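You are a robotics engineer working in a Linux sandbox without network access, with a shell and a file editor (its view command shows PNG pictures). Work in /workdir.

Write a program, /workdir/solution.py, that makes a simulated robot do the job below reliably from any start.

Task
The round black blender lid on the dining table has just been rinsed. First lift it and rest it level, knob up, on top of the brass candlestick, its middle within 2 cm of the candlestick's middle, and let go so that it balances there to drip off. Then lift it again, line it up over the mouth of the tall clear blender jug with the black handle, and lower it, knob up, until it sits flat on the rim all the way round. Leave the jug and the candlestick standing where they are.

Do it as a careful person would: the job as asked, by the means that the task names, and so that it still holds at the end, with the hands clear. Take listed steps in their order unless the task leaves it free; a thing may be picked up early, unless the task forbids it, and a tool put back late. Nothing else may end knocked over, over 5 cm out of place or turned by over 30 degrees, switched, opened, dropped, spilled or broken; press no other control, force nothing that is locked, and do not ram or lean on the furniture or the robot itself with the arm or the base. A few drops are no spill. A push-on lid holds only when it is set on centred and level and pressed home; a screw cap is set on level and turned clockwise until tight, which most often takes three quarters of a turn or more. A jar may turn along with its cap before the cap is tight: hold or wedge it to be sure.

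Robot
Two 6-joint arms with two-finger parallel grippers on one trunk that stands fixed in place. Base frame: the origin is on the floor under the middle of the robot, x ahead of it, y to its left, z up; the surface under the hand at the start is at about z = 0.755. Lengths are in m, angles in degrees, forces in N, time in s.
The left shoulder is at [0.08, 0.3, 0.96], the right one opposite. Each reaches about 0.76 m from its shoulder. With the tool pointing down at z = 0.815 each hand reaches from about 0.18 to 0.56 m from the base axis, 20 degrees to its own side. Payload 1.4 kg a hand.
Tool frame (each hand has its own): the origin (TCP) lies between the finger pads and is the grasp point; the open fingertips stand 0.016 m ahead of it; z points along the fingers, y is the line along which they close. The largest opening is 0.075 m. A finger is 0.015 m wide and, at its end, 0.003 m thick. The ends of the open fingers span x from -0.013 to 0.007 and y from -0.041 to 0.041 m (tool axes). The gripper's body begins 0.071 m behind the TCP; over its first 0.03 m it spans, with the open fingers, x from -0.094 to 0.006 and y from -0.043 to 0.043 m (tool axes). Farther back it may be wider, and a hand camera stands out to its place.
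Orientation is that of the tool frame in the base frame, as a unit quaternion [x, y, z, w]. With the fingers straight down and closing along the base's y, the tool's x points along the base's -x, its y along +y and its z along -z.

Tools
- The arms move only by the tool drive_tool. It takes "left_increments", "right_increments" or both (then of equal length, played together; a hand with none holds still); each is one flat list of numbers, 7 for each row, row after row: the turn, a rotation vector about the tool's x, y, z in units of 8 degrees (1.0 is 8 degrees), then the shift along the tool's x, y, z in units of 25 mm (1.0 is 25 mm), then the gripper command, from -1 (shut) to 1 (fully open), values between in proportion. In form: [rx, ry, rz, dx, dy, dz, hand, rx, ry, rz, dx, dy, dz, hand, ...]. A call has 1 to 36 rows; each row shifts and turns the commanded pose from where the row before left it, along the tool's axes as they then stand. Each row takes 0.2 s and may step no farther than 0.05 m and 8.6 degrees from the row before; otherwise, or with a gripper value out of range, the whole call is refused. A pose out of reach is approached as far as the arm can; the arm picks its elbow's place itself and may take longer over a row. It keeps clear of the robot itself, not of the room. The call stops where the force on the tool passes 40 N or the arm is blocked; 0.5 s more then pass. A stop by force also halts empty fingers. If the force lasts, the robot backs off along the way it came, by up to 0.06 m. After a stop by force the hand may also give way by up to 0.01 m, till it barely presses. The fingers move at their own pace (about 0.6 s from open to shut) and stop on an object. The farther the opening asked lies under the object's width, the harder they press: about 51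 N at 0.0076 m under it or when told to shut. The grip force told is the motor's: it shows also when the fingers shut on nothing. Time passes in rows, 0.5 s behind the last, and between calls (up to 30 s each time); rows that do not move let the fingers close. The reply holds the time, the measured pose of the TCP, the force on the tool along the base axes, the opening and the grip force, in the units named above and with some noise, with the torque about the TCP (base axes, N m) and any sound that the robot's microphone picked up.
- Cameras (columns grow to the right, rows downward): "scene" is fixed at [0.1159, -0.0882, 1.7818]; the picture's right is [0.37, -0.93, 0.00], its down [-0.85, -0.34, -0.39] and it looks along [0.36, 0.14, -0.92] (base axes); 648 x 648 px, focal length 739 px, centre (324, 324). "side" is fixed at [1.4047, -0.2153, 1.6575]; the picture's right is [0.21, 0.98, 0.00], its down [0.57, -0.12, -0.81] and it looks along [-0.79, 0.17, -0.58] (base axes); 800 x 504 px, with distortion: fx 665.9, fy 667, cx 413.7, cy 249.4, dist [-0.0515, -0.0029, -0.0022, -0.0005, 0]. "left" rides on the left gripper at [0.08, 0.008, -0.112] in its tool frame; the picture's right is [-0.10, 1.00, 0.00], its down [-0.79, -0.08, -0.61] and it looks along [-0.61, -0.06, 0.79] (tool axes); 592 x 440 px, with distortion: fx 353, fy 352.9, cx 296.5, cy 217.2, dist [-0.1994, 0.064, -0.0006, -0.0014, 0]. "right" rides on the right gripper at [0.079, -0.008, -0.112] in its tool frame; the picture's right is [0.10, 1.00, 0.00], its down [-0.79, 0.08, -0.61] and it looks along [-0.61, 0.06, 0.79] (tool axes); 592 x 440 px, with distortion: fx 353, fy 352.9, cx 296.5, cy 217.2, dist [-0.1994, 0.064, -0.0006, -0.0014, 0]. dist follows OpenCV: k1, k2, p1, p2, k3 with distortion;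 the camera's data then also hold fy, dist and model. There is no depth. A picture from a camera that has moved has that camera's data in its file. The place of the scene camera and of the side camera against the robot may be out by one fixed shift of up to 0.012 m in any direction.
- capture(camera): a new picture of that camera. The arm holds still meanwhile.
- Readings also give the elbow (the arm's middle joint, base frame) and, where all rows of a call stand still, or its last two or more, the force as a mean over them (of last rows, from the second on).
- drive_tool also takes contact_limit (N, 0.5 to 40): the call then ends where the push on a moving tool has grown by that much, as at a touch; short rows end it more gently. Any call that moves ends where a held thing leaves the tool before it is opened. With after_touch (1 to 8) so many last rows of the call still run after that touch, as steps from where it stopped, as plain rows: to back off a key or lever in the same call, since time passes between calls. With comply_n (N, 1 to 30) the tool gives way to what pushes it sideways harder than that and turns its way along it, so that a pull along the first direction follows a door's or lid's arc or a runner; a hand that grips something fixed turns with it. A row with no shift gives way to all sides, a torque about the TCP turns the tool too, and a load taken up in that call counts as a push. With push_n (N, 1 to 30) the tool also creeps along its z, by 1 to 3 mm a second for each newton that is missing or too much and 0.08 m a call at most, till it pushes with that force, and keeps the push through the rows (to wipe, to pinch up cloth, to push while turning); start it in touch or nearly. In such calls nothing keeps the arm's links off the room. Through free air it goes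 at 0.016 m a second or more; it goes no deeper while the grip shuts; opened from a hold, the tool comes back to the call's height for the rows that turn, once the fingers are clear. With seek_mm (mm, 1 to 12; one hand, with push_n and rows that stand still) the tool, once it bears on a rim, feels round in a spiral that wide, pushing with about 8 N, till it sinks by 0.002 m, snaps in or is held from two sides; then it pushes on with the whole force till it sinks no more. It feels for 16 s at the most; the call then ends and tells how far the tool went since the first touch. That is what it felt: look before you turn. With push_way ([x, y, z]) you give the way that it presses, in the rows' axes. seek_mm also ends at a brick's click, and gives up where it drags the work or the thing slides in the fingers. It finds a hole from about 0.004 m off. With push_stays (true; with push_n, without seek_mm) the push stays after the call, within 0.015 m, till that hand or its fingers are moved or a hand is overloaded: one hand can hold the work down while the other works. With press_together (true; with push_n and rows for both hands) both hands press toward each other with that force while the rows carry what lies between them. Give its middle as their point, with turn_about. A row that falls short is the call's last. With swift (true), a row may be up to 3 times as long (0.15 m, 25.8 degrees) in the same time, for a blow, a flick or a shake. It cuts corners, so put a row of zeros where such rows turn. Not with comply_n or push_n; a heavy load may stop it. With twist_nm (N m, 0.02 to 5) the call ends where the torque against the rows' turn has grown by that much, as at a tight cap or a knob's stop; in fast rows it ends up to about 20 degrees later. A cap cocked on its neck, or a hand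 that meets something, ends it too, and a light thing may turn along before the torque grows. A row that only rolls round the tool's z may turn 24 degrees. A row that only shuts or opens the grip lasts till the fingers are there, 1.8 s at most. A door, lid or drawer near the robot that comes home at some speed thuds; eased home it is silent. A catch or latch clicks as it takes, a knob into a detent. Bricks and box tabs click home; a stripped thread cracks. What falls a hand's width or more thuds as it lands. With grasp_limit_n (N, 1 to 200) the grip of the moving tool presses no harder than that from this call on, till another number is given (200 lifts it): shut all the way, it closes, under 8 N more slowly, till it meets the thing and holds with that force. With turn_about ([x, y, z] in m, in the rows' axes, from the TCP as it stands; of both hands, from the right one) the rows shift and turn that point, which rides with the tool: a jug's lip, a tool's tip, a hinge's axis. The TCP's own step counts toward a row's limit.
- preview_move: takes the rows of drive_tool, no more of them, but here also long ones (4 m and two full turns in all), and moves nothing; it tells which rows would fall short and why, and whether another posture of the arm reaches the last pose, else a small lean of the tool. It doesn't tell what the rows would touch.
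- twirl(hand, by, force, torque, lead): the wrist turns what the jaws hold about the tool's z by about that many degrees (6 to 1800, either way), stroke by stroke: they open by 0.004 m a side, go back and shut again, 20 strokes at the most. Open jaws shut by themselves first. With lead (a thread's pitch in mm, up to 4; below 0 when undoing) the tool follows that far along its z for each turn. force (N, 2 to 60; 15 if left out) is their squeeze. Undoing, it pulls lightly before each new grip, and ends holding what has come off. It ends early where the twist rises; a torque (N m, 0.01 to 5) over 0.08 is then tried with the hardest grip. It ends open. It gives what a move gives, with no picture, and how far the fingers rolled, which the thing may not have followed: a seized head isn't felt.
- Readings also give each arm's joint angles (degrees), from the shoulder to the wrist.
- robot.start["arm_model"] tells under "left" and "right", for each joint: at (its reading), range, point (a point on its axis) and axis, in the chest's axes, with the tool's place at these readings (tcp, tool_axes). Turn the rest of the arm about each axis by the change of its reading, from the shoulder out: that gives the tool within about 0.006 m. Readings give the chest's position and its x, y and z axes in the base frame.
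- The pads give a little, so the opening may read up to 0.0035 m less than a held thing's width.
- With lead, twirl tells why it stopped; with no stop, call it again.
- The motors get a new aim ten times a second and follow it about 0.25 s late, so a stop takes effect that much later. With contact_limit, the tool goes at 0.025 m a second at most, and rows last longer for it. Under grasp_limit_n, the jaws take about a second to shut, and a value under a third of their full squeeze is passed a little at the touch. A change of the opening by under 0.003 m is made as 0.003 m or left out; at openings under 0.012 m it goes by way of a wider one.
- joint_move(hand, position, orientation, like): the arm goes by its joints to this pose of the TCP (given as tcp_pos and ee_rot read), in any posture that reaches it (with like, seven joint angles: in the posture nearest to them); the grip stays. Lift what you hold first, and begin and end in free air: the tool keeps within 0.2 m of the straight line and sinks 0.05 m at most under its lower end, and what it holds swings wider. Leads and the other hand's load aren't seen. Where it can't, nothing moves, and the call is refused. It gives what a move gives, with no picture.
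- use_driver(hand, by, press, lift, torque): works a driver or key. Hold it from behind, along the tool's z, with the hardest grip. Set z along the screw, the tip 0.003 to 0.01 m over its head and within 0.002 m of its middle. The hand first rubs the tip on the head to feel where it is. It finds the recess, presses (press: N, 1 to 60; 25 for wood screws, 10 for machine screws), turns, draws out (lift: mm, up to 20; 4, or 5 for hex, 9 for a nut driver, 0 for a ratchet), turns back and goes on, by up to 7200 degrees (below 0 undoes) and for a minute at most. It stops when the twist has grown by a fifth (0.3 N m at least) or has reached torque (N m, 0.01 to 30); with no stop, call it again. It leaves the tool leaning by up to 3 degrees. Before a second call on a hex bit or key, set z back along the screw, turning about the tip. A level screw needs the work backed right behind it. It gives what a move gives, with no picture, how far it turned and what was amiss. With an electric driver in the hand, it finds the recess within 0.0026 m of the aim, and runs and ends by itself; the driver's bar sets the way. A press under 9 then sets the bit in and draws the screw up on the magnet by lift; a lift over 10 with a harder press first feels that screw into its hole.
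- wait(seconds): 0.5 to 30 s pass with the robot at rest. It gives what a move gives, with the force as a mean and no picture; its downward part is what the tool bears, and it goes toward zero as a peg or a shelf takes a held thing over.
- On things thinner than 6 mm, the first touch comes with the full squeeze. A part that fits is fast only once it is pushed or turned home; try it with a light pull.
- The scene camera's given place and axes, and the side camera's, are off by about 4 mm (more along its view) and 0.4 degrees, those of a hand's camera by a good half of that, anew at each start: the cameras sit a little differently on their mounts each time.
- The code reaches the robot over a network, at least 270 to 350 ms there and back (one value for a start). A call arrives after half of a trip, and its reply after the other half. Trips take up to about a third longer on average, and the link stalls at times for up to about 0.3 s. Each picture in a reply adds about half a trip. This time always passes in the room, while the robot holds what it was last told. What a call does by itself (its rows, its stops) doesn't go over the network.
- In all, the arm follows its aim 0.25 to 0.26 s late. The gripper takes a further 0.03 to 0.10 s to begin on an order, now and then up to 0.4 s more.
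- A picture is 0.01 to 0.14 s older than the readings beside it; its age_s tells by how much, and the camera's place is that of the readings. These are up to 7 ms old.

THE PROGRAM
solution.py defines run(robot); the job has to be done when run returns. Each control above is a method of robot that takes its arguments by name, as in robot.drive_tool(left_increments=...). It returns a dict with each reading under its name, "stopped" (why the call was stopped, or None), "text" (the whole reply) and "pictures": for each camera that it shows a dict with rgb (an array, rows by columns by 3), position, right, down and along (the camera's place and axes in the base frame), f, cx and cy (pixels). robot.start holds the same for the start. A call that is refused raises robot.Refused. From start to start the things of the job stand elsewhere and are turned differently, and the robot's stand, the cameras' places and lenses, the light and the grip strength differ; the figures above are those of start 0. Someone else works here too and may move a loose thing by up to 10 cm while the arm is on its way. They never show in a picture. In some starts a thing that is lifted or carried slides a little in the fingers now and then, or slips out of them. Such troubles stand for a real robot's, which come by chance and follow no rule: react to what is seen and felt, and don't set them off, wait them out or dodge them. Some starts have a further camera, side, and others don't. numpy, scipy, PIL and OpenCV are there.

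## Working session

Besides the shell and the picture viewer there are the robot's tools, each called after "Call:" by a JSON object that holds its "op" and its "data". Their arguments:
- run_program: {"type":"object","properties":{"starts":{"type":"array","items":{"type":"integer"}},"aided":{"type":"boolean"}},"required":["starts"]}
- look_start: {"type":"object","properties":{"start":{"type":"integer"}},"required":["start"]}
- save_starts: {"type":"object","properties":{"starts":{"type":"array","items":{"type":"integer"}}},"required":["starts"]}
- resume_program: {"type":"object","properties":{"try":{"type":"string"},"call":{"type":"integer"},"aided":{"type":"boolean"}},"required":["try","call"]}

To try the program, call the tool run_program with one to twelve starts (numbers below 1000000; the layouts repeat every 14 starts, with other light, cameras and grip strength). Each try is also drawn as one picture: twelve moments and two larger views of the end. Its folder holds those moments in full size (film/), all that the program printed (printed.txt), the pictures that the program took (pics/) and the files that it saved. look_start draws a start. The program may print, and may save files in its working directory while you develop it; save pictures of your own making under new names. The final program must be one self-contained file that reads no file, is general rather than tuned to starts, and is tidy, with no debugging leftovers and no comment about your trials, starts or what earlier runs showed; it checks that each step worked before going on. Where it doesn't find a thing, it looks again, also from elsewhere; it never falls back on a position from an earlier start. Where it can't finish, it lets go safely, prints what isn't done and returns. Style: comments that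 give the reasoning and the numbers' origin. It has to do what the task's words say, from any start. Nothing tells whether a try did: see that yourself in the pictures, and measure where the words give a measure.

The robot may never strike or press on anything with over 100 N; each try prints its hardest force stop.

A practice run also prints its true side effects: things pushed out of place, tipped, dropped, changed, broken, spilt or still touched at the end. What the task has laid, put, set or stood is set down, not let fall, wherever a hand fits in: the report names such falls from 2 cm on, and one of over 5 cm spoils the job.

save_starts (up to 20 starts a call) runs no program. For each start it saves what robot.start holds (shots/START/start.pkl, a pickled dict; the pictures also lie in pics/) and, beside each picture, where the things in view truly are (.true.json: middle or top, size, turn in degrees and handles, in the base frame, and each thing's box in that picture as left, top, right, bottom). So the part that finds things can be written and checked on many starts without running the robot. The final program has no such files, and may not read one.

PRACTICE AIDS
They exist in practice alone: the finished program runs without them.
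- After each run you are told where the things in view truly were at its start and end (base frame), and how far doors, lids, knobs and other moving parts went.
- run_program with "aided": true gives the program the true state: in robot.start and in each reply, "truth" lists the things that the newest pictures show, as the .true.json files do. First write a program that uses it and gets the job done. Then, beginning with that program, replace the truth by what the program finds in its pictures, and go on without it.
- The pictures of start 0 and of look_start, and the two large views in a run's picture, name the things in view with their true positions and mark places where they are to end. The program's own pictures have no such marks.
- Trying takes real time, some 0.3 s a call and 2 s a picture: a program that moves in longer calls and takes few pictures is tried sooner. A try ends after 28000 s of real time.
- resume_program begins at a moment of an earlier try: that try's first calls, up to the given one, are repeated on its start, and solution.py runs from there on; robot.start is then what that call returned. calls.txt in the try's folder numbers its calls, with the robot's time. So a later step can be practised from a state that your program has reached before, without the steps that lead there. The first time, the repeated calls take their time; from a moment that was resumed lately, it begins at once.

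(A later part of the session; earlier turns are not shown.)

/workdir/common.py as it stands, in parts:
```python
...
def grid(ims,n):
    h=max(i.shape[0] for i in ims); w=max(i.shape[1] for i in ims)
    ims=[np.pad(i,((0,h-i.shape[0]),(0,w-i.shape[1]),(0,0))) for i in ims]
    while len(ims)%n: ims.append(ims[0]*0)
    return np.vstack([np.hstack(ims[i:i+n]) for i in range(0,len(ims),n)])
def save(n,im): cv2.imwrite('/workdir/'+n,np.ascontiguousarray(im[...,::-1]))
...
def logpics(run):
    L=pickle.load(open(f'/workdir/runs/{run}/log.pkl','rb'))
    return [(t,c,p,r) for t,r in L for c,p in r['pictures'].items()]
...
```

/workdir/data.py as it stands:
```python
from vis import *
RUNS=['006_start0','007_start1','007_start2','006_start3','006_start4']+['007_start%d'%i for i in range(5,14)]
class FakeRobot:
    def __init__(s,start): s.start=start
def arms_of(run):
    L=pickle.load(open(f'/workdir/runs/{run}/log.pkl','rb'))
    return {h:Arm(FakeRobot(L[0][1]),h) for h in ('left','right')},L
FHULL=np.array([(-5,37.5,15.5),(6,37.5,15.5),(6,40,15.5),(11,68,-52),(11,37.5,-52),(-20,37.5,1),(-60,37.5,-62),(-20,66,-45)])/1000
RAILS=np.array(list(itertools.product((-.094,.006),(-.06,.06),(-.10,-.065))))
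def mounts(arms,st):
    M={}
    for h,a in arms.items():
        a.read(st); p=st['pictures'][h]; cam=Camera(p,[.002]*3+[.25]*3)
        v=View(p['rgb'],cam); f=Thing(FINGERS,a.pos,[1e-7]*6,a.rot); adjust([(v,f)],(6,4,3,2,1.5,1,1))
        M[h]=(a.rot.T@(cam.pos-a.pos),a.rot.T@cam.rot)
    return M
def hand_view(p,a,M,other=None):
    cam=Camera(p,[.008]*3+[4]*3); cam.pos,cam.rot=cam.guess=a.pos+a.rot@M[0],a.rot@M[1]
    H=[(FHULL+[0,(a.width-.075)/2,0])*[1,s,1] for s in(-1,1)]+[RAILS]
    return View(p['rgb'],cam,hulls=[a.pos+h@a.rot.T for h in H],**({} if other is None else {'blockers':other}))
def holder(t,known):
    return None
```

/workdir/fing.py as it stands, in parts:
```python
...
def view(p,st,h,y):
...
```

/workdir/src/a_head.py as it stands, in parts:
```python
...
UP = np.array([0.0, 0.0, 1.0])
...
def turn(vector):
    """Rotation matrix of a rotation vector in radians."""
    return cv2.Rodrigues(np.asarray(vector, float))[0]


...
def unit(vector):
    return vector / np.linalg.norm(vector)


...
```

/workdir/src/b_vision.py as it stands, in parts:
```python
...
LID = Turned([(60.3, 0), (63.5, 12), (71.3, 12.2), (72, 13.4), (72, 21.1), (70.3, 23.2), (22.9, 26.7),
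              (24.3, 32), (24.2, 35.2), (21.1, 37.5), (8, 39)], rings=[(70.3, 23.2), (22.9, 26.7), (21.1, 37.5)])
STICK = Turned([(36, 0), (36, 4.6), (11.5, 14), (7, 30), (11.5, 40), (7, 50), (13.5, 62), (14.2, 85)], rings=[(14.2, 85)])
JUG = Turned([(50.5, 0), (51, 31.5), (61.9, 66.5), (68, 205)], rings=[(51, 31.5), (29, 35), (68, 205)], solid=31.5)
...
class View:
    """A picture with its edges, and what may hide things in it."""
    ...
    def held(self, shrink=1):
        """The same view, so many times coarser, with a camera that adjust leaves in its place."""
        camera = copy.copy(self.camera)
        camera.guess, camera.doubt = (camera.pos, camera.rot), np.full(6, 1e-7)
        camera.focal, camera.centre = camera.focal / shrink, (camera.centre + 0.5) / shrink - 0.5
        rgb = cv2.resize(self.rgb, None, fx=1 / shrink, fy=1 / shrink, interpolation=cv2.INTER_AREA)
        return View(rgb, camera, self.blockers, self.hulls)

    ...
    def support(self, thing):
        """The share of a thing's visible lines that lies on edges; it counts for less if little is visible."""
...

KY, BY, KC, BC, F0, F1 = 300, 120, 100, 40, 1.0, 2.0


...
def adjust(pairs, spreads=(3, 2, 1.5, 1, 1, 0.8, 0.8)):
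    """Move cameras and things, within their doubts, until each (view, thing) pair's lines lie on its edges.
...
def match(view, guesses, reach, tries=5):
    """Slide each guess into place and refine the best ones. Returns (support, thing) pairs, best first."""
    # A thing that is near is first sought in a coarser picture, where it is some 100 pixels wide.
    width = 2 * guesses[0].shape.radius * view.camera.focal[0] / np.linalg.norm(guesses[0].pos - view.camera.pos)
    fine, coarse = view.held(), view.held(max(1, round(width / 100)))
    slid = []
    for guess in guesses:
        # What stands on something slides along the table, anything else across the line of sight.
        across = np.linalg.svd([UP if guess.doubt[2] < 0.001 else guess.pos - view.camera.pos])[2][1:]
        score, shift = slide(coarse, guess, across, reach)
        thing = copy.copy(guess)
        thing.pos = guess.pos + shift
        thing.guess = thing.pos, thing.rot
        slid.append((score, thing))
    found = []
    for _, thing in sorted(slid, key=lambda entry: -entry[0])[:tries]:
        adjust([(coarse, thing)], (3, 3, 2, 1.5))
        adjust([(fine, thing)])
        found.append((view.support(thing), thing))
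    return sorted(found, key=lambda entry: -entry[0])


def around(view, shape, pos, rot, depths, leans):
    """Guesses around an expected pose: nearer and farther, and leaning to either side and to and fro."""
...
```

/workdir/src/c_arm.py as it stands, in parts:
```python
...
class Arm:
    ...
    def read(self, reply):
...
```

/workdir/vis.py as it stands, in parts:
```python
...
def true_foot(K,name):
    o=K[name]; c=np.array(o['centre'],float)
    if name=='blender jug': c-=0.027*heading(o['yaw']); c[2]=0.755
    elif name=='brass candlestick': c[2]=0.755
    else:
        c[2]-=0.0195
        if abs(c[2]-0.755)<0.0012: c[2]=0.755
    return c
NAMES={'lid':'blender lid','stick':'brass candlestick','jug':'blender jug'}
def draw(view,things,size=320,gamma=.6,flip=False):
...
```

View /workdir/m0.png

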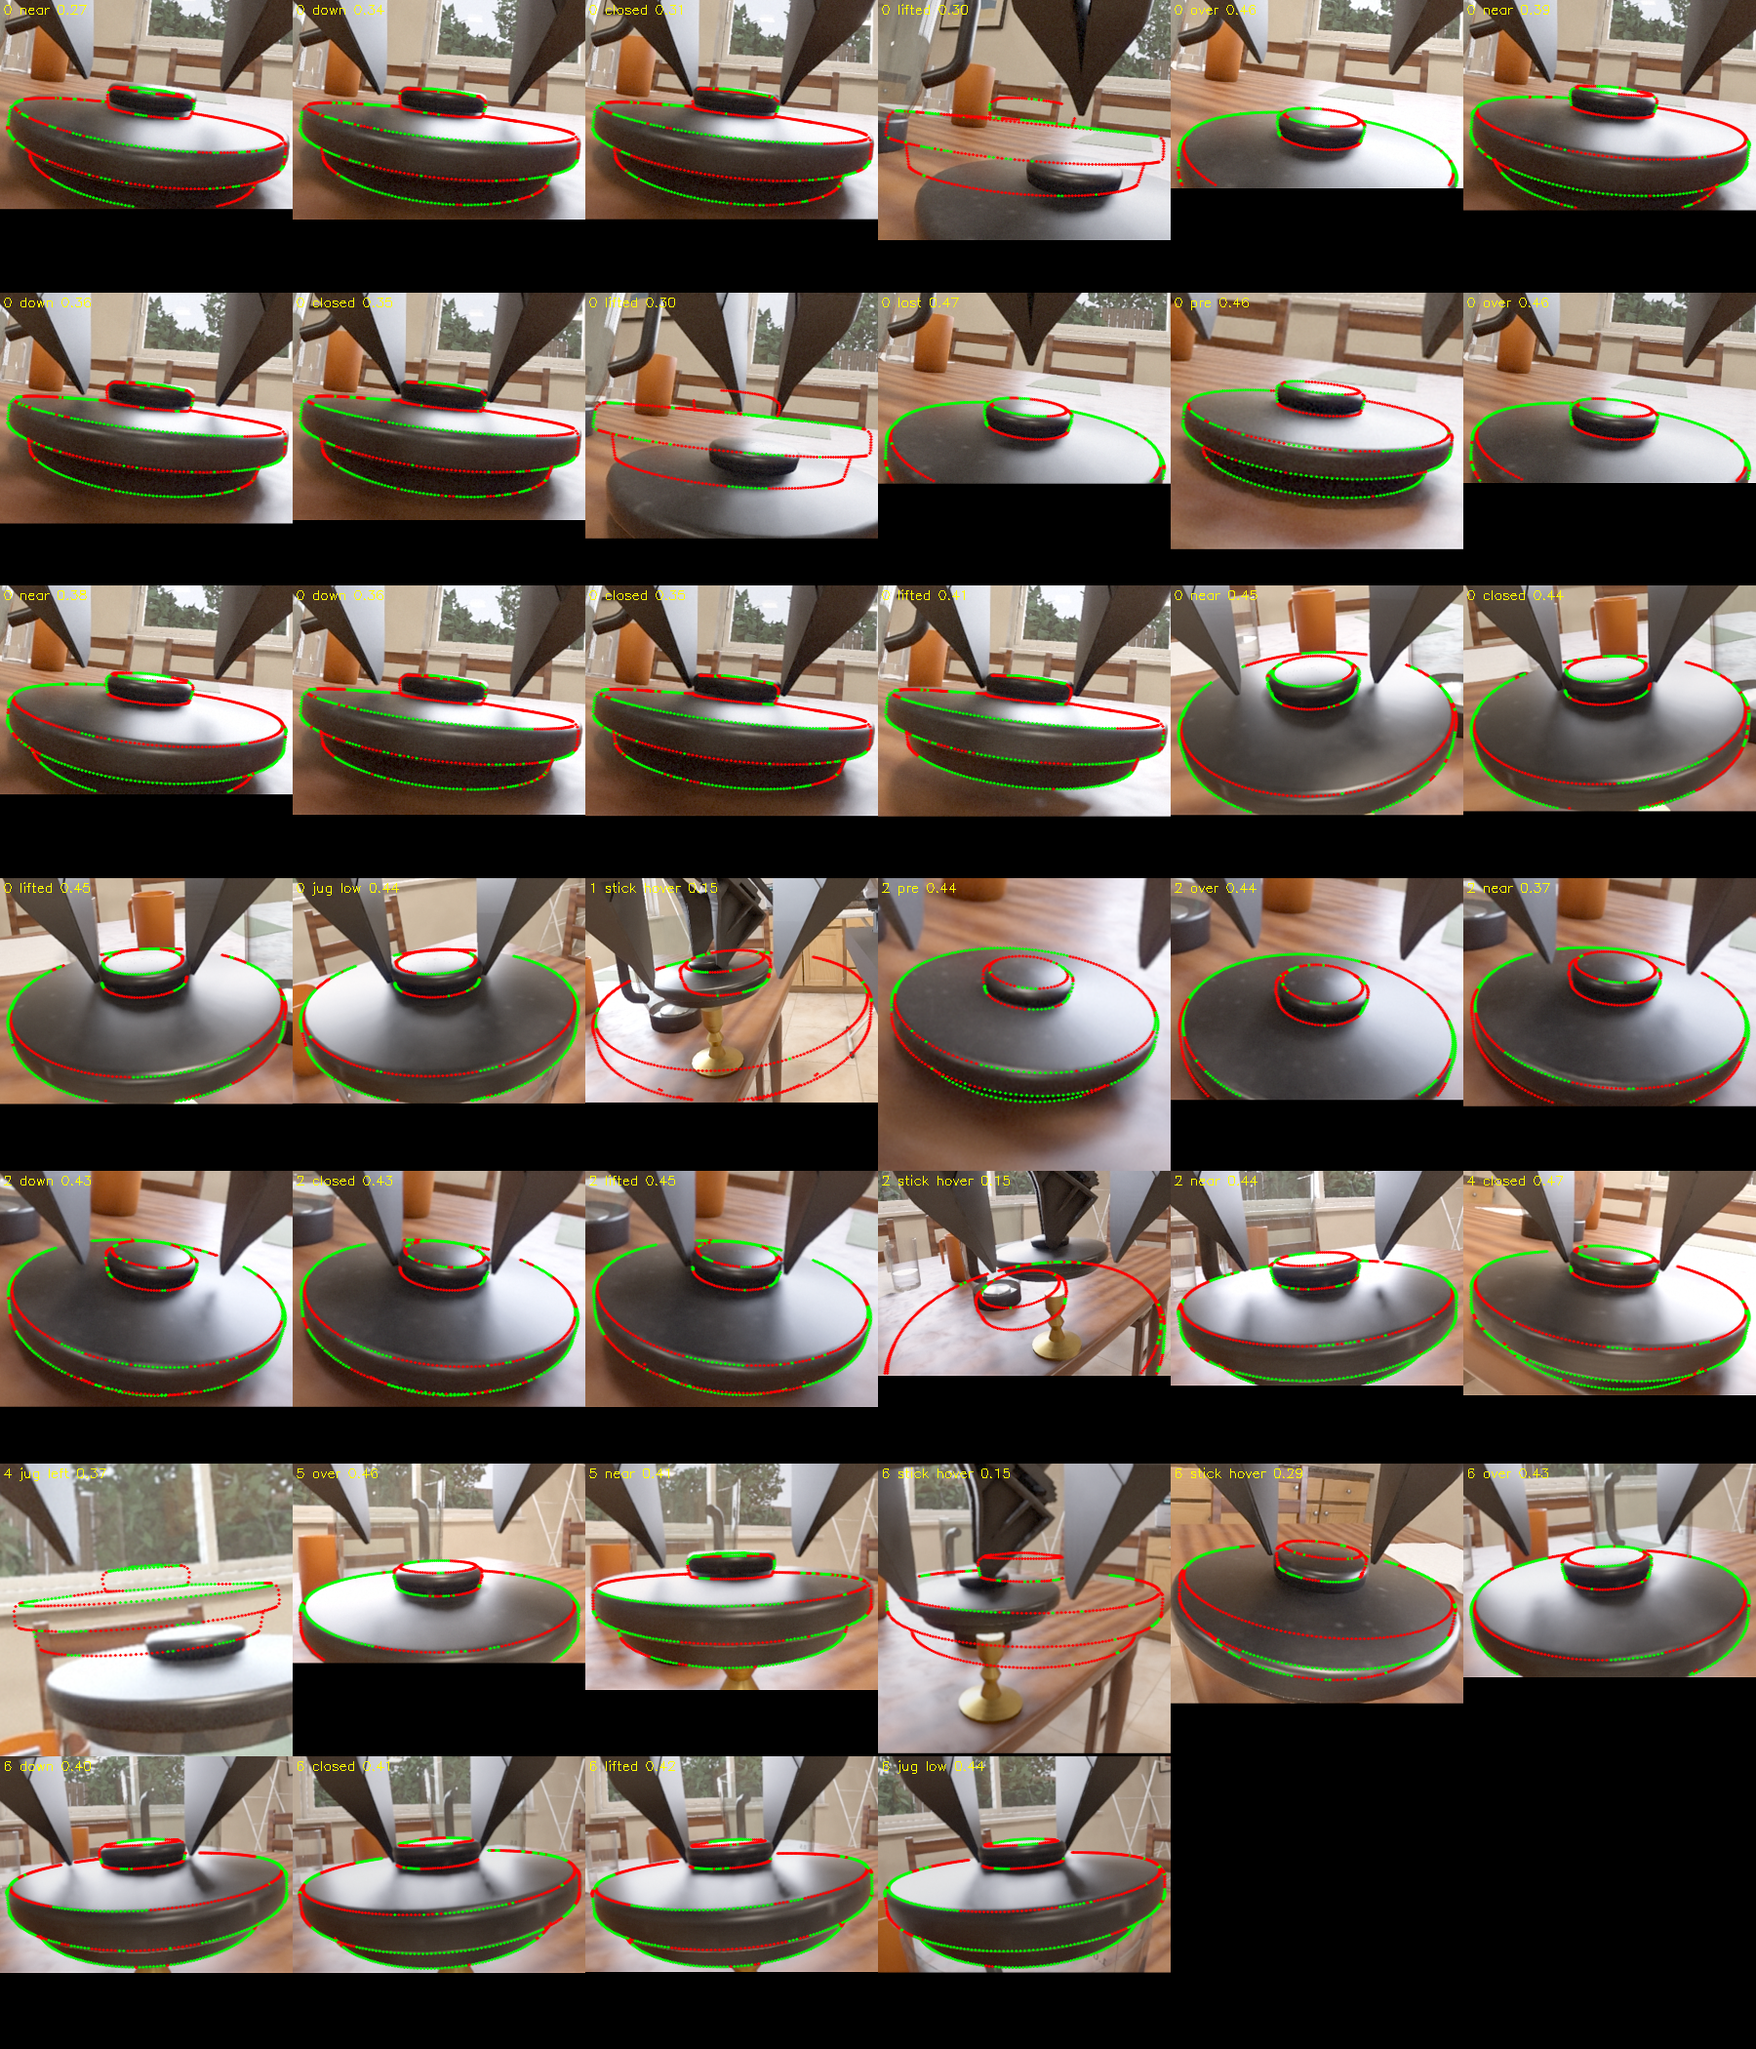

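```bash
cd /workdir && python3 - <<'E'
s=open('src/b_vision.py').read()
s=s.replace("fine, coarse = view.held(), view.held(max(1, round(width / 100)))","fine, coarse = view.held(max(1, width / WF)), view.held(max(1, width / WC))")
s=s.replace("found.append((view.support(thing), thing))","found.append((fine.support(thing), thing))")
s=s.replace("KY, BY, KC, BC, F0, F1 = 300, 120, 100, 40, 1.0, 2.0","KY, BY, KC, BC, F0, F1 = 300, 120, 100, 40, 1.0, 2.0\nWF, WC = 200, 100")
open('src/b_vision.py','w').write(s)
E
cat >> data.py <<'E'
def lean_of(up):
    ax=np.cross(UP,up); return turn(ax/max(np.linalg.norm(ax),1e-9)*np.arccos(np.clip(up[2],-1,1)))
def lid_hull(th,grow=0):
    a=np.radians(np.arange(0,360,15))
    P=np.vstack([np.c_[(r+grow)*np.cos(a),(r+grow)*np.sin(a),np.full(len(a),z)] for r,z in((.06,-grow),(.072,.012),(.072,.024),(.024,.039))])
    return th.pos+P@th.rot.T
E
cat > t9.py <<'E'
from data import *
import sys
rng=np.random.default_rng(1)
ims=[]; name=sys.argv[1]; SH={'stick':STICK,'jug':JUG}[name]; E=[]
for run in RUNS:
    arms,L=arms_of(run); M=mounts(arms,L[0][1]); w='left' if name=='stick' else 'right'
    for t,c,p,r in logpics(run):
        tag=t[8:]
        if c!=w or not tag.startswith(name): continue
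        a=arms[c]; a.read(r['state']); t0=time.time()
        tl=true_foot(r['known'],NAMES['lid']); tt=true_foot(r['known'],NAMES[name])
        v=hand_view(p,a,M[c])
        if 'hover' in tag:
            F=match(v,around(v,SH,tt+rng.normal(0,1,3)*[.01,.01,0],np.eye(3),(-.03,-.015,0,.015,.03),(-4,0,4)),.06); s1,T=F[0]; alt=np.array([f[0] for f in F[1:]])
            le=lean_of(T.rot[:,2])
            F=match(v,around(v,LID,T.pos+le@(tl-tt+rng.normal(0,.008,3)),le,(-.024,-.012,0,.012,.024),(-4,0,4)),.035)
        else:
            le=lean_of(T.rot[:,2])
            F=match(v,around(v,LID,T.pos+le@(tl-tt+rng.normal(0,.002,3)),le,(-.008,0,.008),(-3,0,3)),.015)
        s2,Ld=F[0]
        v2=View(v.rgb,v.camera,hulls=[*v.hulls,lid_hull(Ld)]).held(); adjust([(v2,T)],(1.5,1,1,.8,.8)); s1=v2.support(T)
        le=lean_of(T.rot[:,2]); d=le.T@(Ld.pos-T.pos); e=(d-(tl-tt))*1000
        ray=tt-v.camera.pos; ray[2]=0; ray=unit(ray); e=np.array([e@ray,e@np.cross(UP,ray),e[2]]); E.append(e)
        print('%-3s %-12s tgt %.2f lid %.2f'%(run[9:],tag,s1,s2),'err(depth,side,z)',e.round(1),'tilt',np.degrees(le.T@Ld.rot[:,2])[:2].round(1),r['known'][NAMES['lid']]['tilt'],'lean',np.degrees(T.rot[:2,2]).round(1),alt,'%.1fs'%(time.time()-t0))
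        if tag.split()[1] in('hover','seated'):
            im=draw(v,[T,Ld],256,flip=True); cv2.putText(im,'%s %s'%(run[9:],tag),(3,14),0,.45,(255,255,0),1); ims.append(im)
E=np.array(E); print(np.median(E,0),E.std(0))
save('m%s.png'%sys.argv[2],grid(ims,7))
E
python3 t9.py stick 0 > o0.txt & python3 t9.py jug 1 > o1.txt; wait; cat o0.txt
```

```text
0   stick hover  tgt 0.71 lid 0.44 err(depth,side,z) [-5.5  0.1  3.3] tilt [1.1 2.9] 2 lean [-3.3 -0.7] [0.63 0.63 0.6  0.53] 1.1s
0   stick low    tgt 0.71 lid 0.43 err(depth,side,z) [-5.6  0.4  2.8] tilt [0.  2.4] 2 lean [-3.3 -0.8] [0.63 0.63 0.6  0.53] 0.3s
0   stick seated tgt 0.71 lid 0.43 err(depth,side,z) [-6.1  0.5  4.5] tilt [-0.3  1.7] 2 lean [-3.8 -0.5] [0.63 0.63 0.6  0.53] 0.3s
0   stick left   tgt 0.70 lid 0.45 err(depth,side,z) [-4.9  0.8  5.1] tilt [-0.2  0.4] 0 lean [-3.9 -0.5] [0.63 0.63 0.6  0.53] 0.3s
1   stick hover  tgt 0.63 lid 0.53 err(depth,side,z) [-2.4 -0.6  1. ] tilt [-0.1  1.7] 2 lean [0.7 3.1] [0.56 0.51 0.51 0.51] 0.9s
1   stick low    tgt 0.65 lid 0.48 err(depth,side,z) [-3.6  0.8  1.5] tilt [0.1 2.3] 2 lean [0.6 2.9] [0.56 0.51 0.51 0.51] 0.3s
1   stick seated tgt 0.65 lid 0.47 err(depth,side,z) [-4.9  1.2  1.1] tilt [-0.1  1.3] 1 lean [0.5 2.8] [0.56 0.51 0.51 0.51] 0.3s
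1   stick left   tgt 0.64 lid 0.54 err(depth,side,z) [-4.7  1.2  1.5] tilt [0.1 0.3] 0 lean [0.7 2.8] [0.56 0.51 0.51 0.51] 0.3s
2   stick hover  tgt 0.63 lid 0.53 err(depth,side,z) [-5.7 -0.2  2.5] tilt [0.9 1.6] 2 lean [-1.8 -0.5] [0.63 0.63 0.63 0.54] 0.7s
2   stick low    tgt 0.65 lid 0.44 err(depth,side,z) [-4.8  0.   2.3] tilt [1.1 2.8] 3 lean [-1.6 -0.7] [0.63 0.63 0.63 0.54] 0.3s
2   stick seated tgt 0.65 lid 0.46 err(depth,side,z) [-7.5  0.5  3.9] tilt [1.7 1.8] 2 lean [-2.1 -0.5] [0.63 0.63 0.63 0.54] 0.3s
2   stick left   tgt 0.66 lid 0.49 err(depth,side,z) [-5.4  1.   3.7] tilt [0.7 0.2] 0 lean [-2.1 -0.5] [0.63 0.63 0.63 0.54] 0.3s
3   stick hover  tgt 0.59 lid 0.46 err(depth,side,z) [-5.3  1.5  3.2] tilt [0.9 1.2] 1 lean [-2.4  0.2] [0.59 0.59 0.59 0.58] 0.9s
3   stick low    tgt 0.67 lid 0.45 err(depth,side,z) [-5.9  0.9  3.2] tilt [1.5 2.2] 2 lean [-2.3 -0.3] [0.59 0.59 0.59 0.58] 0.3s
3   stick seated tgt 0.66 lid 0.43 err(depth,side,z) [-6.1  0.7  3.1] tilt [1.1 1.1] 1 lean [-2.5  0. ] [0.59 0.59 0.59 0.58] 0.3s
3   stick left   tgt 0.67 lid 0.46 err(depth,side,z) [-5.2  1.5  3.6] tilt [0.8 0.3] 0 lean [-2.6  0.1] [0.59 0.59 0.59 0.58] 0.3s
4   stick hover  tgt 0.64 lid 0.46 err(depth,side,z) [-21.4   0.1  10.1] tilt [-0.2  2.4] 2 lean [ 3.6 -0.5] [0.59 0.59 0.59 0.59] 0.9s
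4   stick low    tgt 0.62 lid 0.43 err(depth,side,z) [-17.9   0.    6.7] tilt [-0.2  3.7] 2 lean [ 4.2 -1.6] [0.59 0.59 0.59 0.59] 0.3s
4   stick seated tgt 0.60 lid 0.42 err(depth,side,z) [-15.2   0.1   4.5] tilt [-2.3  3.2] 1 lean [ 4.7 -2.1] [0.59 0.59 0.59 0.59] 0.3s
4   stick left   tgt 0.61 lid 0.47 err(depth,side,z) [-15.6  -0.5   5.1] tilt [-2.4  2.5] 0 lean [ 4.8 -1.8] [0.59 0.59 0.59 0.59] 0.3s
5   stick hover  tgt 0.59 lid 0.45 err(depth,side,z) [-4.3  0.1  3. ] tilt [0.7 1.6] 1 lean [-3.  -2.5] [0.59 0.59 0.57 0.57] 0.9s
5   stick low    tgt 0.65 lid 0.40 err(depth,side,z) [-4.1  1.6  2.9] tilt [2.1 2.9] 2 lean [-3.5 -3. ] [0.59 0.59 0.57 0.57] 0.3s
5   stick seated tgt 0.66 lid 0.41 err(depth,side,z) [-5.   1.5  3.1] tilt [1.1 1.8] 1 lean [-3.4 -2.8] [0.59 0.59 0.57 0.57] 0.3s
5   stick left   tgt 0.67 lid 0.45 err(depth,side,z) [-5.2  1.5  4.3] tilt [1.1 0.5] 0 lean [-3.5 -2.5] [0.59 0.59 0.57 0.57] 0.3s
6   stick hover  tgt 0.61 lid 0.46 err(depth,side,z) [-2.8  0.7  2.3] tilt [1.5 1.4] 2 lean [-5.2 -1. ] [0.57 0.57 0.57 0.55] 1.1s
6   stick low    tgt 0.61 lid 0.48 err(depth,side,z) [-2.6  0.2  2.2] tilt [0.6 2.6] 2 lean [-5.  -1.4] [0.57 0.57 0.57 0.55] 0.3s
6   stick seated tgt 0.62 lid 0.43 err(depth,side,z) [-3.3  0.7  2.5] tilt [0.8 2. ] 1 lean [-5.3 -1.4] [0.57 0.57 0.57 0.55] 0.3s
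6   stick left   tgt 0.62 lid 0.44 err(depth,side,z) [-4.1  1.7  4.3] tilt [-0.5  1.1] 0 lean [-5.4 -1.3] [0.57 0.57 0.57 0.55] 0.3s
7   stick hover  tgt 0.62 lid 0.51 err(depth,side,z) [-3.9 -0.2  1.9] tilt [1.4 1.7] 2 lean [ 0.1 -0.8] [0.62 0.62 0.62 0.54] 0.7s
7   stick low    tgt 0.64 lid 0.49 err(depth,side,z) [-3.5 -0.   1.9] tilt [2.3 2.1] 3 lean [-0.2 -0.9] [0.62 0.62 0.62 0.54] 0.3s
7   stick seated tgt 0.63 lid 0.47 err(depth,side,z) [-3.2 -0.   1.4] tilt [1.6 1.5] 2 lean [-0.2 -1.1] [0.62 0.62 0.62 0.54] 0.3s
7   stick left   tgt 0.66 lid 0.53 err(depth,side,z) [-2.5  0.7  1.9] tilt [0.2 0.2] 0 lean [-0.2 -1. ] [0.62 0.62 0.62 0.54] 0.3s
8   stick hover  tgt 0.69 lid 0.52 err(depth,side,z) [-5.3 -0.2  1.5] tilt [1.2 0.8] 1 lean [-4.8 -1.1] [0.67 0.67 0.6  0.6 ] 0.7s
8   stick low    tgt 0.70 lid 0.49 err(depth,side,z) [-4.8  0.4  2.5] tilt [-0.1  1.8] 2 lean [-4.7 -1.2] [0.67 0.67 0.6  0.6 ] 0.3s
8   stick seated tgt 0.69 lid 0.49 err(depth,side,z) [-4.3  0.4  2.4] tilt [0.1 1.2] 1 lean [-4.8 -1. ] [0.67 0.67 0.6  0.6 ] 0.3s
8   stick left   tgt 0.70 lid 0.56 err(depth,side,z) [-4.7  0.8  2.6] tilt [ 0.2 -0.1] 0 lean [-4.8 -1.2] [0.67 0.67 0.6  0.6 ] 0.3s
9   stick hover  tgt 0.71 lid 0.40 err(depth,side,z) [15.7  3.2 -8.4] tilt [ 2.3 -2. ] 2 lean [-0.5  0. ] [0.71 0.71 0.71 0.59] 0.9s
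9   stick low    tgt 0.72 lid 0.49 err(depth,side,z) [-5.2  0.5  3.1] tilt [1.4 1.9] 2 lean [-0.7 -0. ] [0.71 0.71 0.71 0.59] 0.3s
9   stick seated tgt 0.71 lid 0.50 err(depth,side,z) [-5.5  0.2  2.8] tilt [0.5 1.1] 1 lean [-0.7 -0. ] [0.71 0.71 0.71 0.59] 0.3s
9   stick left   tgt 0.71 lid 0.55 err(depth,side,z) [-5.3  1.3  3.4] tilt [0.2 0.2] 0 lean [-0.7 -0. ] [0.71 0.71 0.71 0.59] 0.3s
10  stick hover  tgt 0.60 lid 0.42 err(depth,side,z) [-5.5 -0.1  2.7] tilt [1.  0.4] 1 lean [ 0.6 -0.1] [0.6  0.55 0.55 0.54] 0.8s
10  stick low    tgt 0.62 lid 0.42 err(depth,side,z) [-6.1  0.7  3.4] tilt [2.3 2. ] 2 lean [ 0.2 -0.8] [0.6  0.55 0.55 0.54] 0.3s
10  stick seated tgt 0.65 lid 0.44 err(depth,side,z) [-4.7  1.   2.9] tilt [0.5 1.1] 1 lean [ 0.1 -0.8] [0.6  0.55 0.55 0.54] 0.3s
10  stick left   tgt 0.64 lid 0.49 err(depth,side,z) [-4.7  1.6  4.3] tilt [0.7 0.1] 0 lean [-0.1 -0.6] [0.6  0.55 0.55 0.54] 0.3s
11  stick hover  tgt 0.59 lid 0.44 err(depth,side,z) [-0.5  0.6  0.7] tilt [0.5 1.4] 1 lean [0.8 0.9] [0.53 0.52 0.48 0.48] 1.0s
11  stick low    tgt 0.60 lid 0.43 err(depth,side,z) [ 1.1  0.6 -0.5] tilt [0.7 2.6] 2 lean [1.1 0.9] [0.53 0.52 0.48 0.48] 0.3s
11  stick seated tgt 0.61 lid 0.42 err(depth,side,z) [0.5 0.7 0.4] tilt [-0.2  1.6] 1 lean [0.7 1.1] [0.53 0.52 0.48 0.48] 0.3s
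11  stick left   tgt 0.64 lid 0.49 err(depth,side,z) [-0.8  1.2  1. ] tilt [0.2 0.3] 0 lean [0.7 0.9] [0.53 0.52 0.48 0.48] 0.3s
12  stick hover  tgt 0.66 lid 0.45 err(depth,side,z) [-5.3  0.6  3.6] tilt [-0.3  2.3] 2 lean [-2.5 -1.7] [0.66 0.66 0.58 0.58] 0.8s
12  stick low    tgt 0.68 lid 0.46 err(depth,side,z) [-5.   0.1  2.8] tilt [1.1 3.1] 3 lean [-2.8 -1.8] [0.66 0.66 0.58 0.58] 0.3s
12  stick seated tgt 0.66 lid 0.43 err(depth,side,z) [-5.   1.2  4.7] tilt [-0.7  2.2] 2 lean [-2.8 -1.6] [0.66 0.66 0.58 0.58] 0.4s
12  stick left   tgt 0.69 lid 0.47 err(depth,side,z) [-5.1  1.8  4.3] tilt [-1.1  0.5] 0 lean [-2.8 -1.7] [0.66 0.66 0.58 0.58] 0.3s
13  stick hover  tgt 0.61 lid 0.48 err(depth,side,z) [-6.8  0.5  3.2] tilt [1.2 1.7] 2 lean [-2.7 -2.5] [0.56 0.56 0.55 0.55] 0.8s
13  stick low    tgt 0.61 lid 0.43 err(depth,side,z) [-4.6  0.5  2.6] tilt [0.4 2.6] 2 lean [-2.6 -2.9] [0.56 0.56 0.55 0.55] 0.3s
13  stick seated tgt 0.61 lid 0.44 err(depth,side,z) [-5.3  0.1  3.2] tilt [0.4 1.3] 1 lean [-3.1 -2.5] [0.56 0.56 0.55 0.55] 0.3s
13  stick left   tgt 0.63 lid 0.45 err(depth,side,z) [-5.9  0.9  4.1] tilt [0.6 0.1] 0 lean [-3.2 -2.4] [0.56 0.56 0.55 0.55] 0.3s
[-4.97  0.61  2.89] [4.71 0.67 2.2 ]
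```

View /workdir/m0.png

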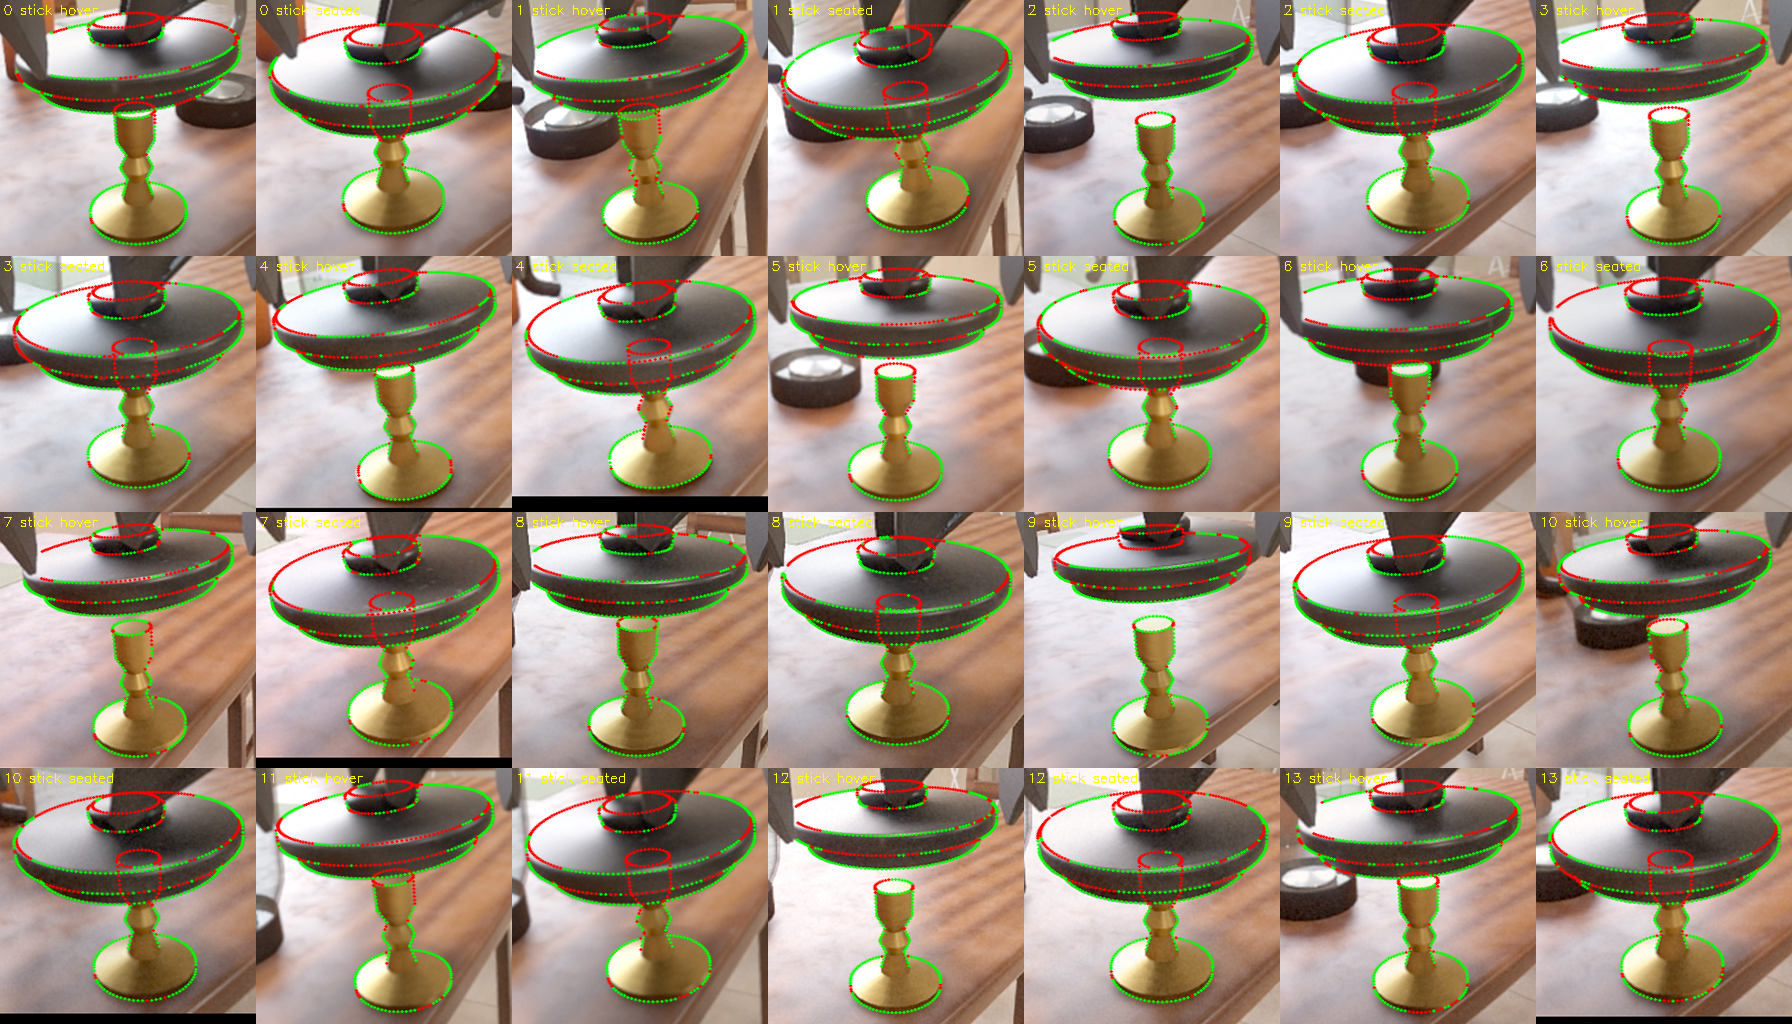

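```bash
cd /workdir && cut -c1-130 o1.txt
```

```text
0   jug hover    tgt 0.41 lid 0.42 err(depth,side,z) [ 33.   -2.6 -11. ] tilt [0.5 0.5] 3 lean [3.  0.1] [0.4  0.35 0.34 0.33] 1.1
0   jug low      tgt 0.42 lid 0.54 err(depth,side,z) [-3.8  4.9  1.3] tilt [ 2.  -3.2] 4 lean [ 3.  -0.1] [0.4  0.35 0.34 0.33] 0.
0   jug seated   tgt 0.45 lid 0.57 err(depth,side,z) [-3.6  4.1  2.3] tilt [ 0.2 -1.6] 2 lean [ 2.7 -0.4] [0.4  0.35 0.34 0.33] 0.
0   jug left     tgt 0.45 lid 0.60 err(depth,side,z) [-4.5  3.   3.5] tilt [-0.3  0.4] 0 lean [ 2.7 -0.5] [0.4  0.35 0.34 0.33] 0.
1   jug hover    tgt 0.45 lid 0.48 err(depth,side,z) [ 2.  -1.7 -3.7] tilt [2.4 1.1] 1 lean [0.6 0. ] [0.44 0.42 0.39 0.38] 1.0s
1   jug low      tgt 0.47 lid 0.55 err(depth,side,z) [-4.4 -1.7  0.4] tilt [ 1.9 -0.6] 1 lean [0.6 0. ] [0.44 0.42 0.39 0.38] 0.3s
1   jug seated   tgt 0.49 lid 0.59 err(depth,side,z) [-4.9 -2.1  1.8] tilt [ 0.7 -0.1] 0 lean [ 0.5 -0.3] [0.44 0.42 0.39 0.38] 0.
1   jug left     tgt 0.48 lid 0.63 err(depth,side,z) [-5.  -1.8  2.1] tilt [ 0.7 -0. ] 0 lean [ 0.5 -0.4] [0.44 0.42 0.39 0.38] 0.
2   jug hover    tgt 0.44 lid 0.44 err(depth,side,z) [11.1 -1.1 -5.7] tilt [3.7 1.7] 1 lean [ 0.6 -2.4] [0.43 0.43 0.38 0.38] 0.8s
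2   jug low      tgt 0.42 lid 0.51 err(depth,side,z) [-2.7 -2.8  0.2] tilt [ 3.1 -0. ] 2 lean [ 0.9 -2.4] [0.43 0.43 0.38 0.38] 0.
2   jug seated   tgt 0.45 lid 0.51 err(depth,side,z) [-3.2 -2.3 -0.1] tilt [ 1.8 -0.8] 1 lean [ 1.1 -2. ] [0.43 0.43 0.38 0.38] 0.
2   jug left     tgt 0.45 lid 0.58 err(depth,side,z) [-4.2 -3.2  1.4] tilt [ 0.8 -0.3] 0 lean [ 1.  -2.3] [0.43 0.43 0.38 0.38] 0.
3   jug hover    tgt 0.45 lid 0.42 err(depth,side,z) [19.1  2.2 -7.6] tilt [1.8 0.2] 2 lean [ 4.2 -3.1] [0.45 0.43 0.43 0.36] 1.0s
3   jug low      tgt 0.47 lid 0.51 err(depth,side,z) [-4.9  2.4  1.8] tilt [ 2.5 -1.1] 3 lean [ 4.  -3.3] [0.45 0.43 0.43 0.36] 0.
3   jug seated   tgt 0.52 lid 0.52 err(depth,side,z) [-5.4  1.8  2.4] tilt [ 1.2 -0.2] 2 lean [ 4.  -3.5] [0.45 0.43 0.43 0.36] 0.
3   jug left     tgt 0.53 lid 0.65 err(depth,side,z) [-5.9  1.4  3.2] tilt [-0.2  0.7] 0 lean [ 3.8 -3.6] [0.45 0.43 0.43 0.36] 0.
4   jug hover    tgt 0.45 lid 0.48 err(depth,side,z) [ 3.7 -1.4 -4.5] tilt [2.7 0.8] 1 lean [ 3.2 -0.4] [0.39 0.39 0.36 0.34] 0.8s
4   jug low      tgt 0.45 lid 0.54 err(depth,side,z) [-1.7 -1.2 -1.6] tilt [ 1.8 -1.1] 1 lean [ 3.2 -0.4] [0.39 0.39 0.36 0.34] 0.
4   jug seated   tgt 0.48 lid 0.58 err(depth,side,z) [-4.1 -1.   0.1] tilt [ 0.2 -0.2] 0 lean [ 3.5 -0.7] [0.39 0.39 0.36 0.34] 0.
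4   jug left     tgt 0.49 lid 0.61 err(depth,side,z) [-4.4  1.   2. ] tilt [-0.2  0.5] 0 lean [ 4.  -1.2] [0.39 0.39 0.36 0.34] 0.
5   jug hover    tgt 0.42 lid 0.49 err(depth,side,z) [16.   3.2 -5.3] tilt [2.2 1. ] 3 lean [1.1 1.7] [0.41 0.37 0.3  0.29] 0.8s
5   jug low      tgt 0.41 lid 0.52 err(depth,side,z) [-4.8  4.1  0.4] tilt [2.6 0.7] 3 lean [1.  1.6] [0.41 0.37 0.3  0.29] 0.3s
5   jug seated   tgt 0.48 lid 0.35 err(depth,side,z) [ 8.8 -0.  -3.7] tilt [-0.7  2.9] 2 lean [0.7 1.1] [0.41 0.37 0.3  0.29] 0.3s
5   jug left     tgt 0.49 lid 0.61 err(depth,side,z) [-5.9  3.4  5. ] tilt [0.  0.6] 0 lean [0.4 0.8] [0.41 0.37 0.3  0.29] 0.3s
6   jug hover    tgt 0.44 lid 0.52 err(depth,side,z) [-1.6  2.3 -0.7] tilt [ 4.1 -2.2] 4 lean [ 7.1 -1.1] [0.44 0.43 0.31 0.28] 0.
6   jug low      tgt 0.46 lid 0.52 err(depth,side,z) [-3.3  3.1 -0.2] tilt [ 5.1 -2.5] 5 lean [ 6.9 -1.2] [0.44 0.43 0.31 0.28] 0.
6   jug seated   tgt 0.48 lid 0.51 err(depth,side,z) [ 2.2  2.7 -1.7] tilt [ 3.6 -1.9] 4 lean [ 6.9 -1.4] [0.44 0.43 0.31 0.28] 0.
6   jug left     tgt 0.48 lid 0.62 err(depth,side,z) [-3.4  2.   0.2] tilt [ 0.1 -0. ] 0 lean [ 7.2 -1.4] [0.44 0.43 0.31 0.28] 0.
7   jug hover    tgt 0.36 lid 0.69 err(depth,side,z) [-19.1   5.7  10.9] tilt [-2.3 -0.5] 1 lean [-4.3  2.2] [0.32 0.32 0.31 0.3 ]
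7   jug low      tgt 0.34 lid 0.53 err(depth,side,z) [-21.6   6.1  10.7] tilt [-2.2  0.1] 0 lean [-4.2  2.3] [0.32 0.32 0.31 0.3 ]
7   jug seated   tgt 0.41 lid 0.60 err(depth,side,z) [-27.7   5.8  14.6] tilt [-2.6 -1.5] 1 lean [-4.1  2.5] [0.32 0.32 0.31 0.3 ]
7   jug left     tgt 0.41 lid 0.60 err(depth,side,z) [-28.1   5.   14.2] tilt [-2.1 -1.8] 0 lean [-4.1  2.7] [0.32 0.32 0.31 0.3 ]
8   jug hover    tgt 0.48 lid 0.48 err(depth,side,z) [14.1  1.4 -3.5] tilt [ 4.3 -0.3] 4 lean [ 2.8 -0.6] [0.46 0.42 0.33 0.29] 0.
8   jug low      tgt 0.45 lid 0.53 err(depth,side,z) [-2.  -1.1 -0.6] tilt [3.4 0.7] 4 lean [ 3.4 -0.5] [0.46 0.42 0.33 0.29] 0.3s
8   jug seated   tgt 0.48 lid 0.35 err(depth,side,z) [11.2  0.8 -3. ] tilt [ 2.6 -1.5] 3 lean [ 3.  -0.6] [0.46 0.42 0.33 0.29] 0.
8   jug left     tgt 0.49 lid 0.61 err(depth,side,z) [-3.  -1.6  1.4] tilt [ 0.5 -0.3] 0 lean [ 3.1 -0.6] [0.46 0.42 0.33 0.29] 0.
9   jug hover    tgt 0.26 lid 0.76 err(depth,side,z) [-35.8  -5.2  30.9] tilt [-1.4 -9.8] 1 lean [-7.4  4.6] [0.23 0.22 0.22 0.19]
9   jug low      tgt 0.12 lid 0.53 err(depth,side,z) [-8.3  5.1 -5.8] tilt [5.1 1.7] 1 lean [-7.1  3.7] [0.23 0.22 0.22 0.19] 0.2s
9   jug seated   tgt 0.13 lid 0.54 err(depth,side,z) [-18.5   4.   -0.2] tilt [ 2.1 -4.1] 0 lean [-7.5  2.9] [0.23 0.22 0.22 0.19]
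9   jug left     tgt 0.13 lid 0.62 err(depth,side,z) [-35.2   3.1   3.4] tilt [ 1.2 -5.5] 0 lean [-7.5  2.6] [0.23 0.22 0.22 0.19]
10  jug hover    tgt 0.44 lid 0.59 err(depth,side,z) [-7.  -3.1 -2.5] tilt [ 2.4 -0.3] 2 lean [-3.2  1.7] [0.36 0.35 0.33 0.31] 0.
10  jug low      tgt 0.44 lid 0.54 err(depth,side,z) [-4.3 -3.1 -0.5] tilt [ 1.8 -1. ] 2 lean [-3.4  1.2] [0.36 0.35 0.33 0.31] 0.
10  jug seated   tgt 0.49 lid 0.53 err(depth,side,z) [13.  -0.8 -3.2] tilt [1.4 1.1] 0 lean [-3.7  0.3] [0.36 0.35 0.33 0.31] 0.3s
10  jug left     tgt 0.50 lid 0.63 err(depth,side,z) [-5.5 -2.2  1.8] tilt [0.8 0.1] 0 lean [-3.6  0.2] [0.36 0.35 0.33 0.31] 0.3s
11  jug hover    tgt 0.46 lid 0.66 err(depth,side,z) [-3.2  3.1 -1.1] tilt [0.6 0.8] 1 lean [ 2.3 -0.3] [0.46 0.44 0.36 0.35] 0.8s
11  jug low      tgt 0.44 lid 0.53 err(depth,side,z) [-2.9  3.3 -0.2] tilt [0.9 1.1] 1 lean [ 2.3 -0.2] [0.46 0.44 0.36 0.35] 0.3s
11  jug seated   tgt 0.47 lid 0.57 err(depth,side,z) [-2.7  3.7  2.8] tilt [-0.2  1.2] 0 lean [ 2.1 -1.3] [0.46 0.44 0.36 0.35] 0.
11  jug left     tgt 0.49 lid 0.64 err(depth,side,z) [-5.4  3.6  3.5] tilt [-0.2  0.7] 0 lean [ 2.1 -1.2] [0.46 0.44 0.36 0.35] 0.
12  jug hover    tgt 0.45 lid 0.61 err(depth,side,z) [ 9.8 -1.9 -0.7] tilt [2.6 2.2] 3 lean [-2.2  0.8] [0.37 0.35 0.34 0.33] 0.7s
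12  jug low      tgt 0.45 lid 0.54 err(depth,side,z) [-0.5 -2.3 -1.9] tilt [3.3 3. ] 3 lean [-2.2  0.9] [0.37 0.35 0.34 0.33] 0.3s
12  jug seated   tgt 0.45 lid 0.44 err(depth,side,z) [24.  -9.5 -3.3] tilt [0.4 3. ] 3 lean [-2.4  0.2] [0.37 0.35 0.34 0.33] 0.3s
12  jug left     tgt 0.47 lid 0.66 err(depth,side,z) [-4.5 -3.1  2.8] tilt [0.6 0.4] 0 lean [-2.4  0.1] [0.37 0.35 0.34 0.33] 0.3s
13  jug hover    tgt 0.46 lid 0.66 err(depth,side,z) [-3.7  0.7 -0.8] tilt [ 4.8 -0.1] 4 lean [ 0.8 -0.4] [0.45 0.35 0.35 0.33] 0.
13  jug low      tgt 0.46 lid 0.55 err(depth,side,z) [-2.8  1.3 -0.5] tilt [4.7 0.3] 4 lean [ 0.8 -0.2] [0.45 0.35 0.35 0.33] 0.4s
13  jug seated   tgt 0.48 lid 0.48 err(depth,side,z) [ 8.   2.9 -0.1] tilt [ 3.9 -0.6] 3 lean [ 0.4 -0.9] [0.45 0.35 0.35 0.33] 0.
13  jug left     tgt 0.49 lid 0.57 err(depth,side,z) [-3.6 -1.   0.2] tilt [1.8 2.1] 0 lean [ 0.4 -1.1] [0.45 0.35 0.35 0.33] 0.3s
[-3.65  1.16  0.02] [12.44  3.16  6.07]
```

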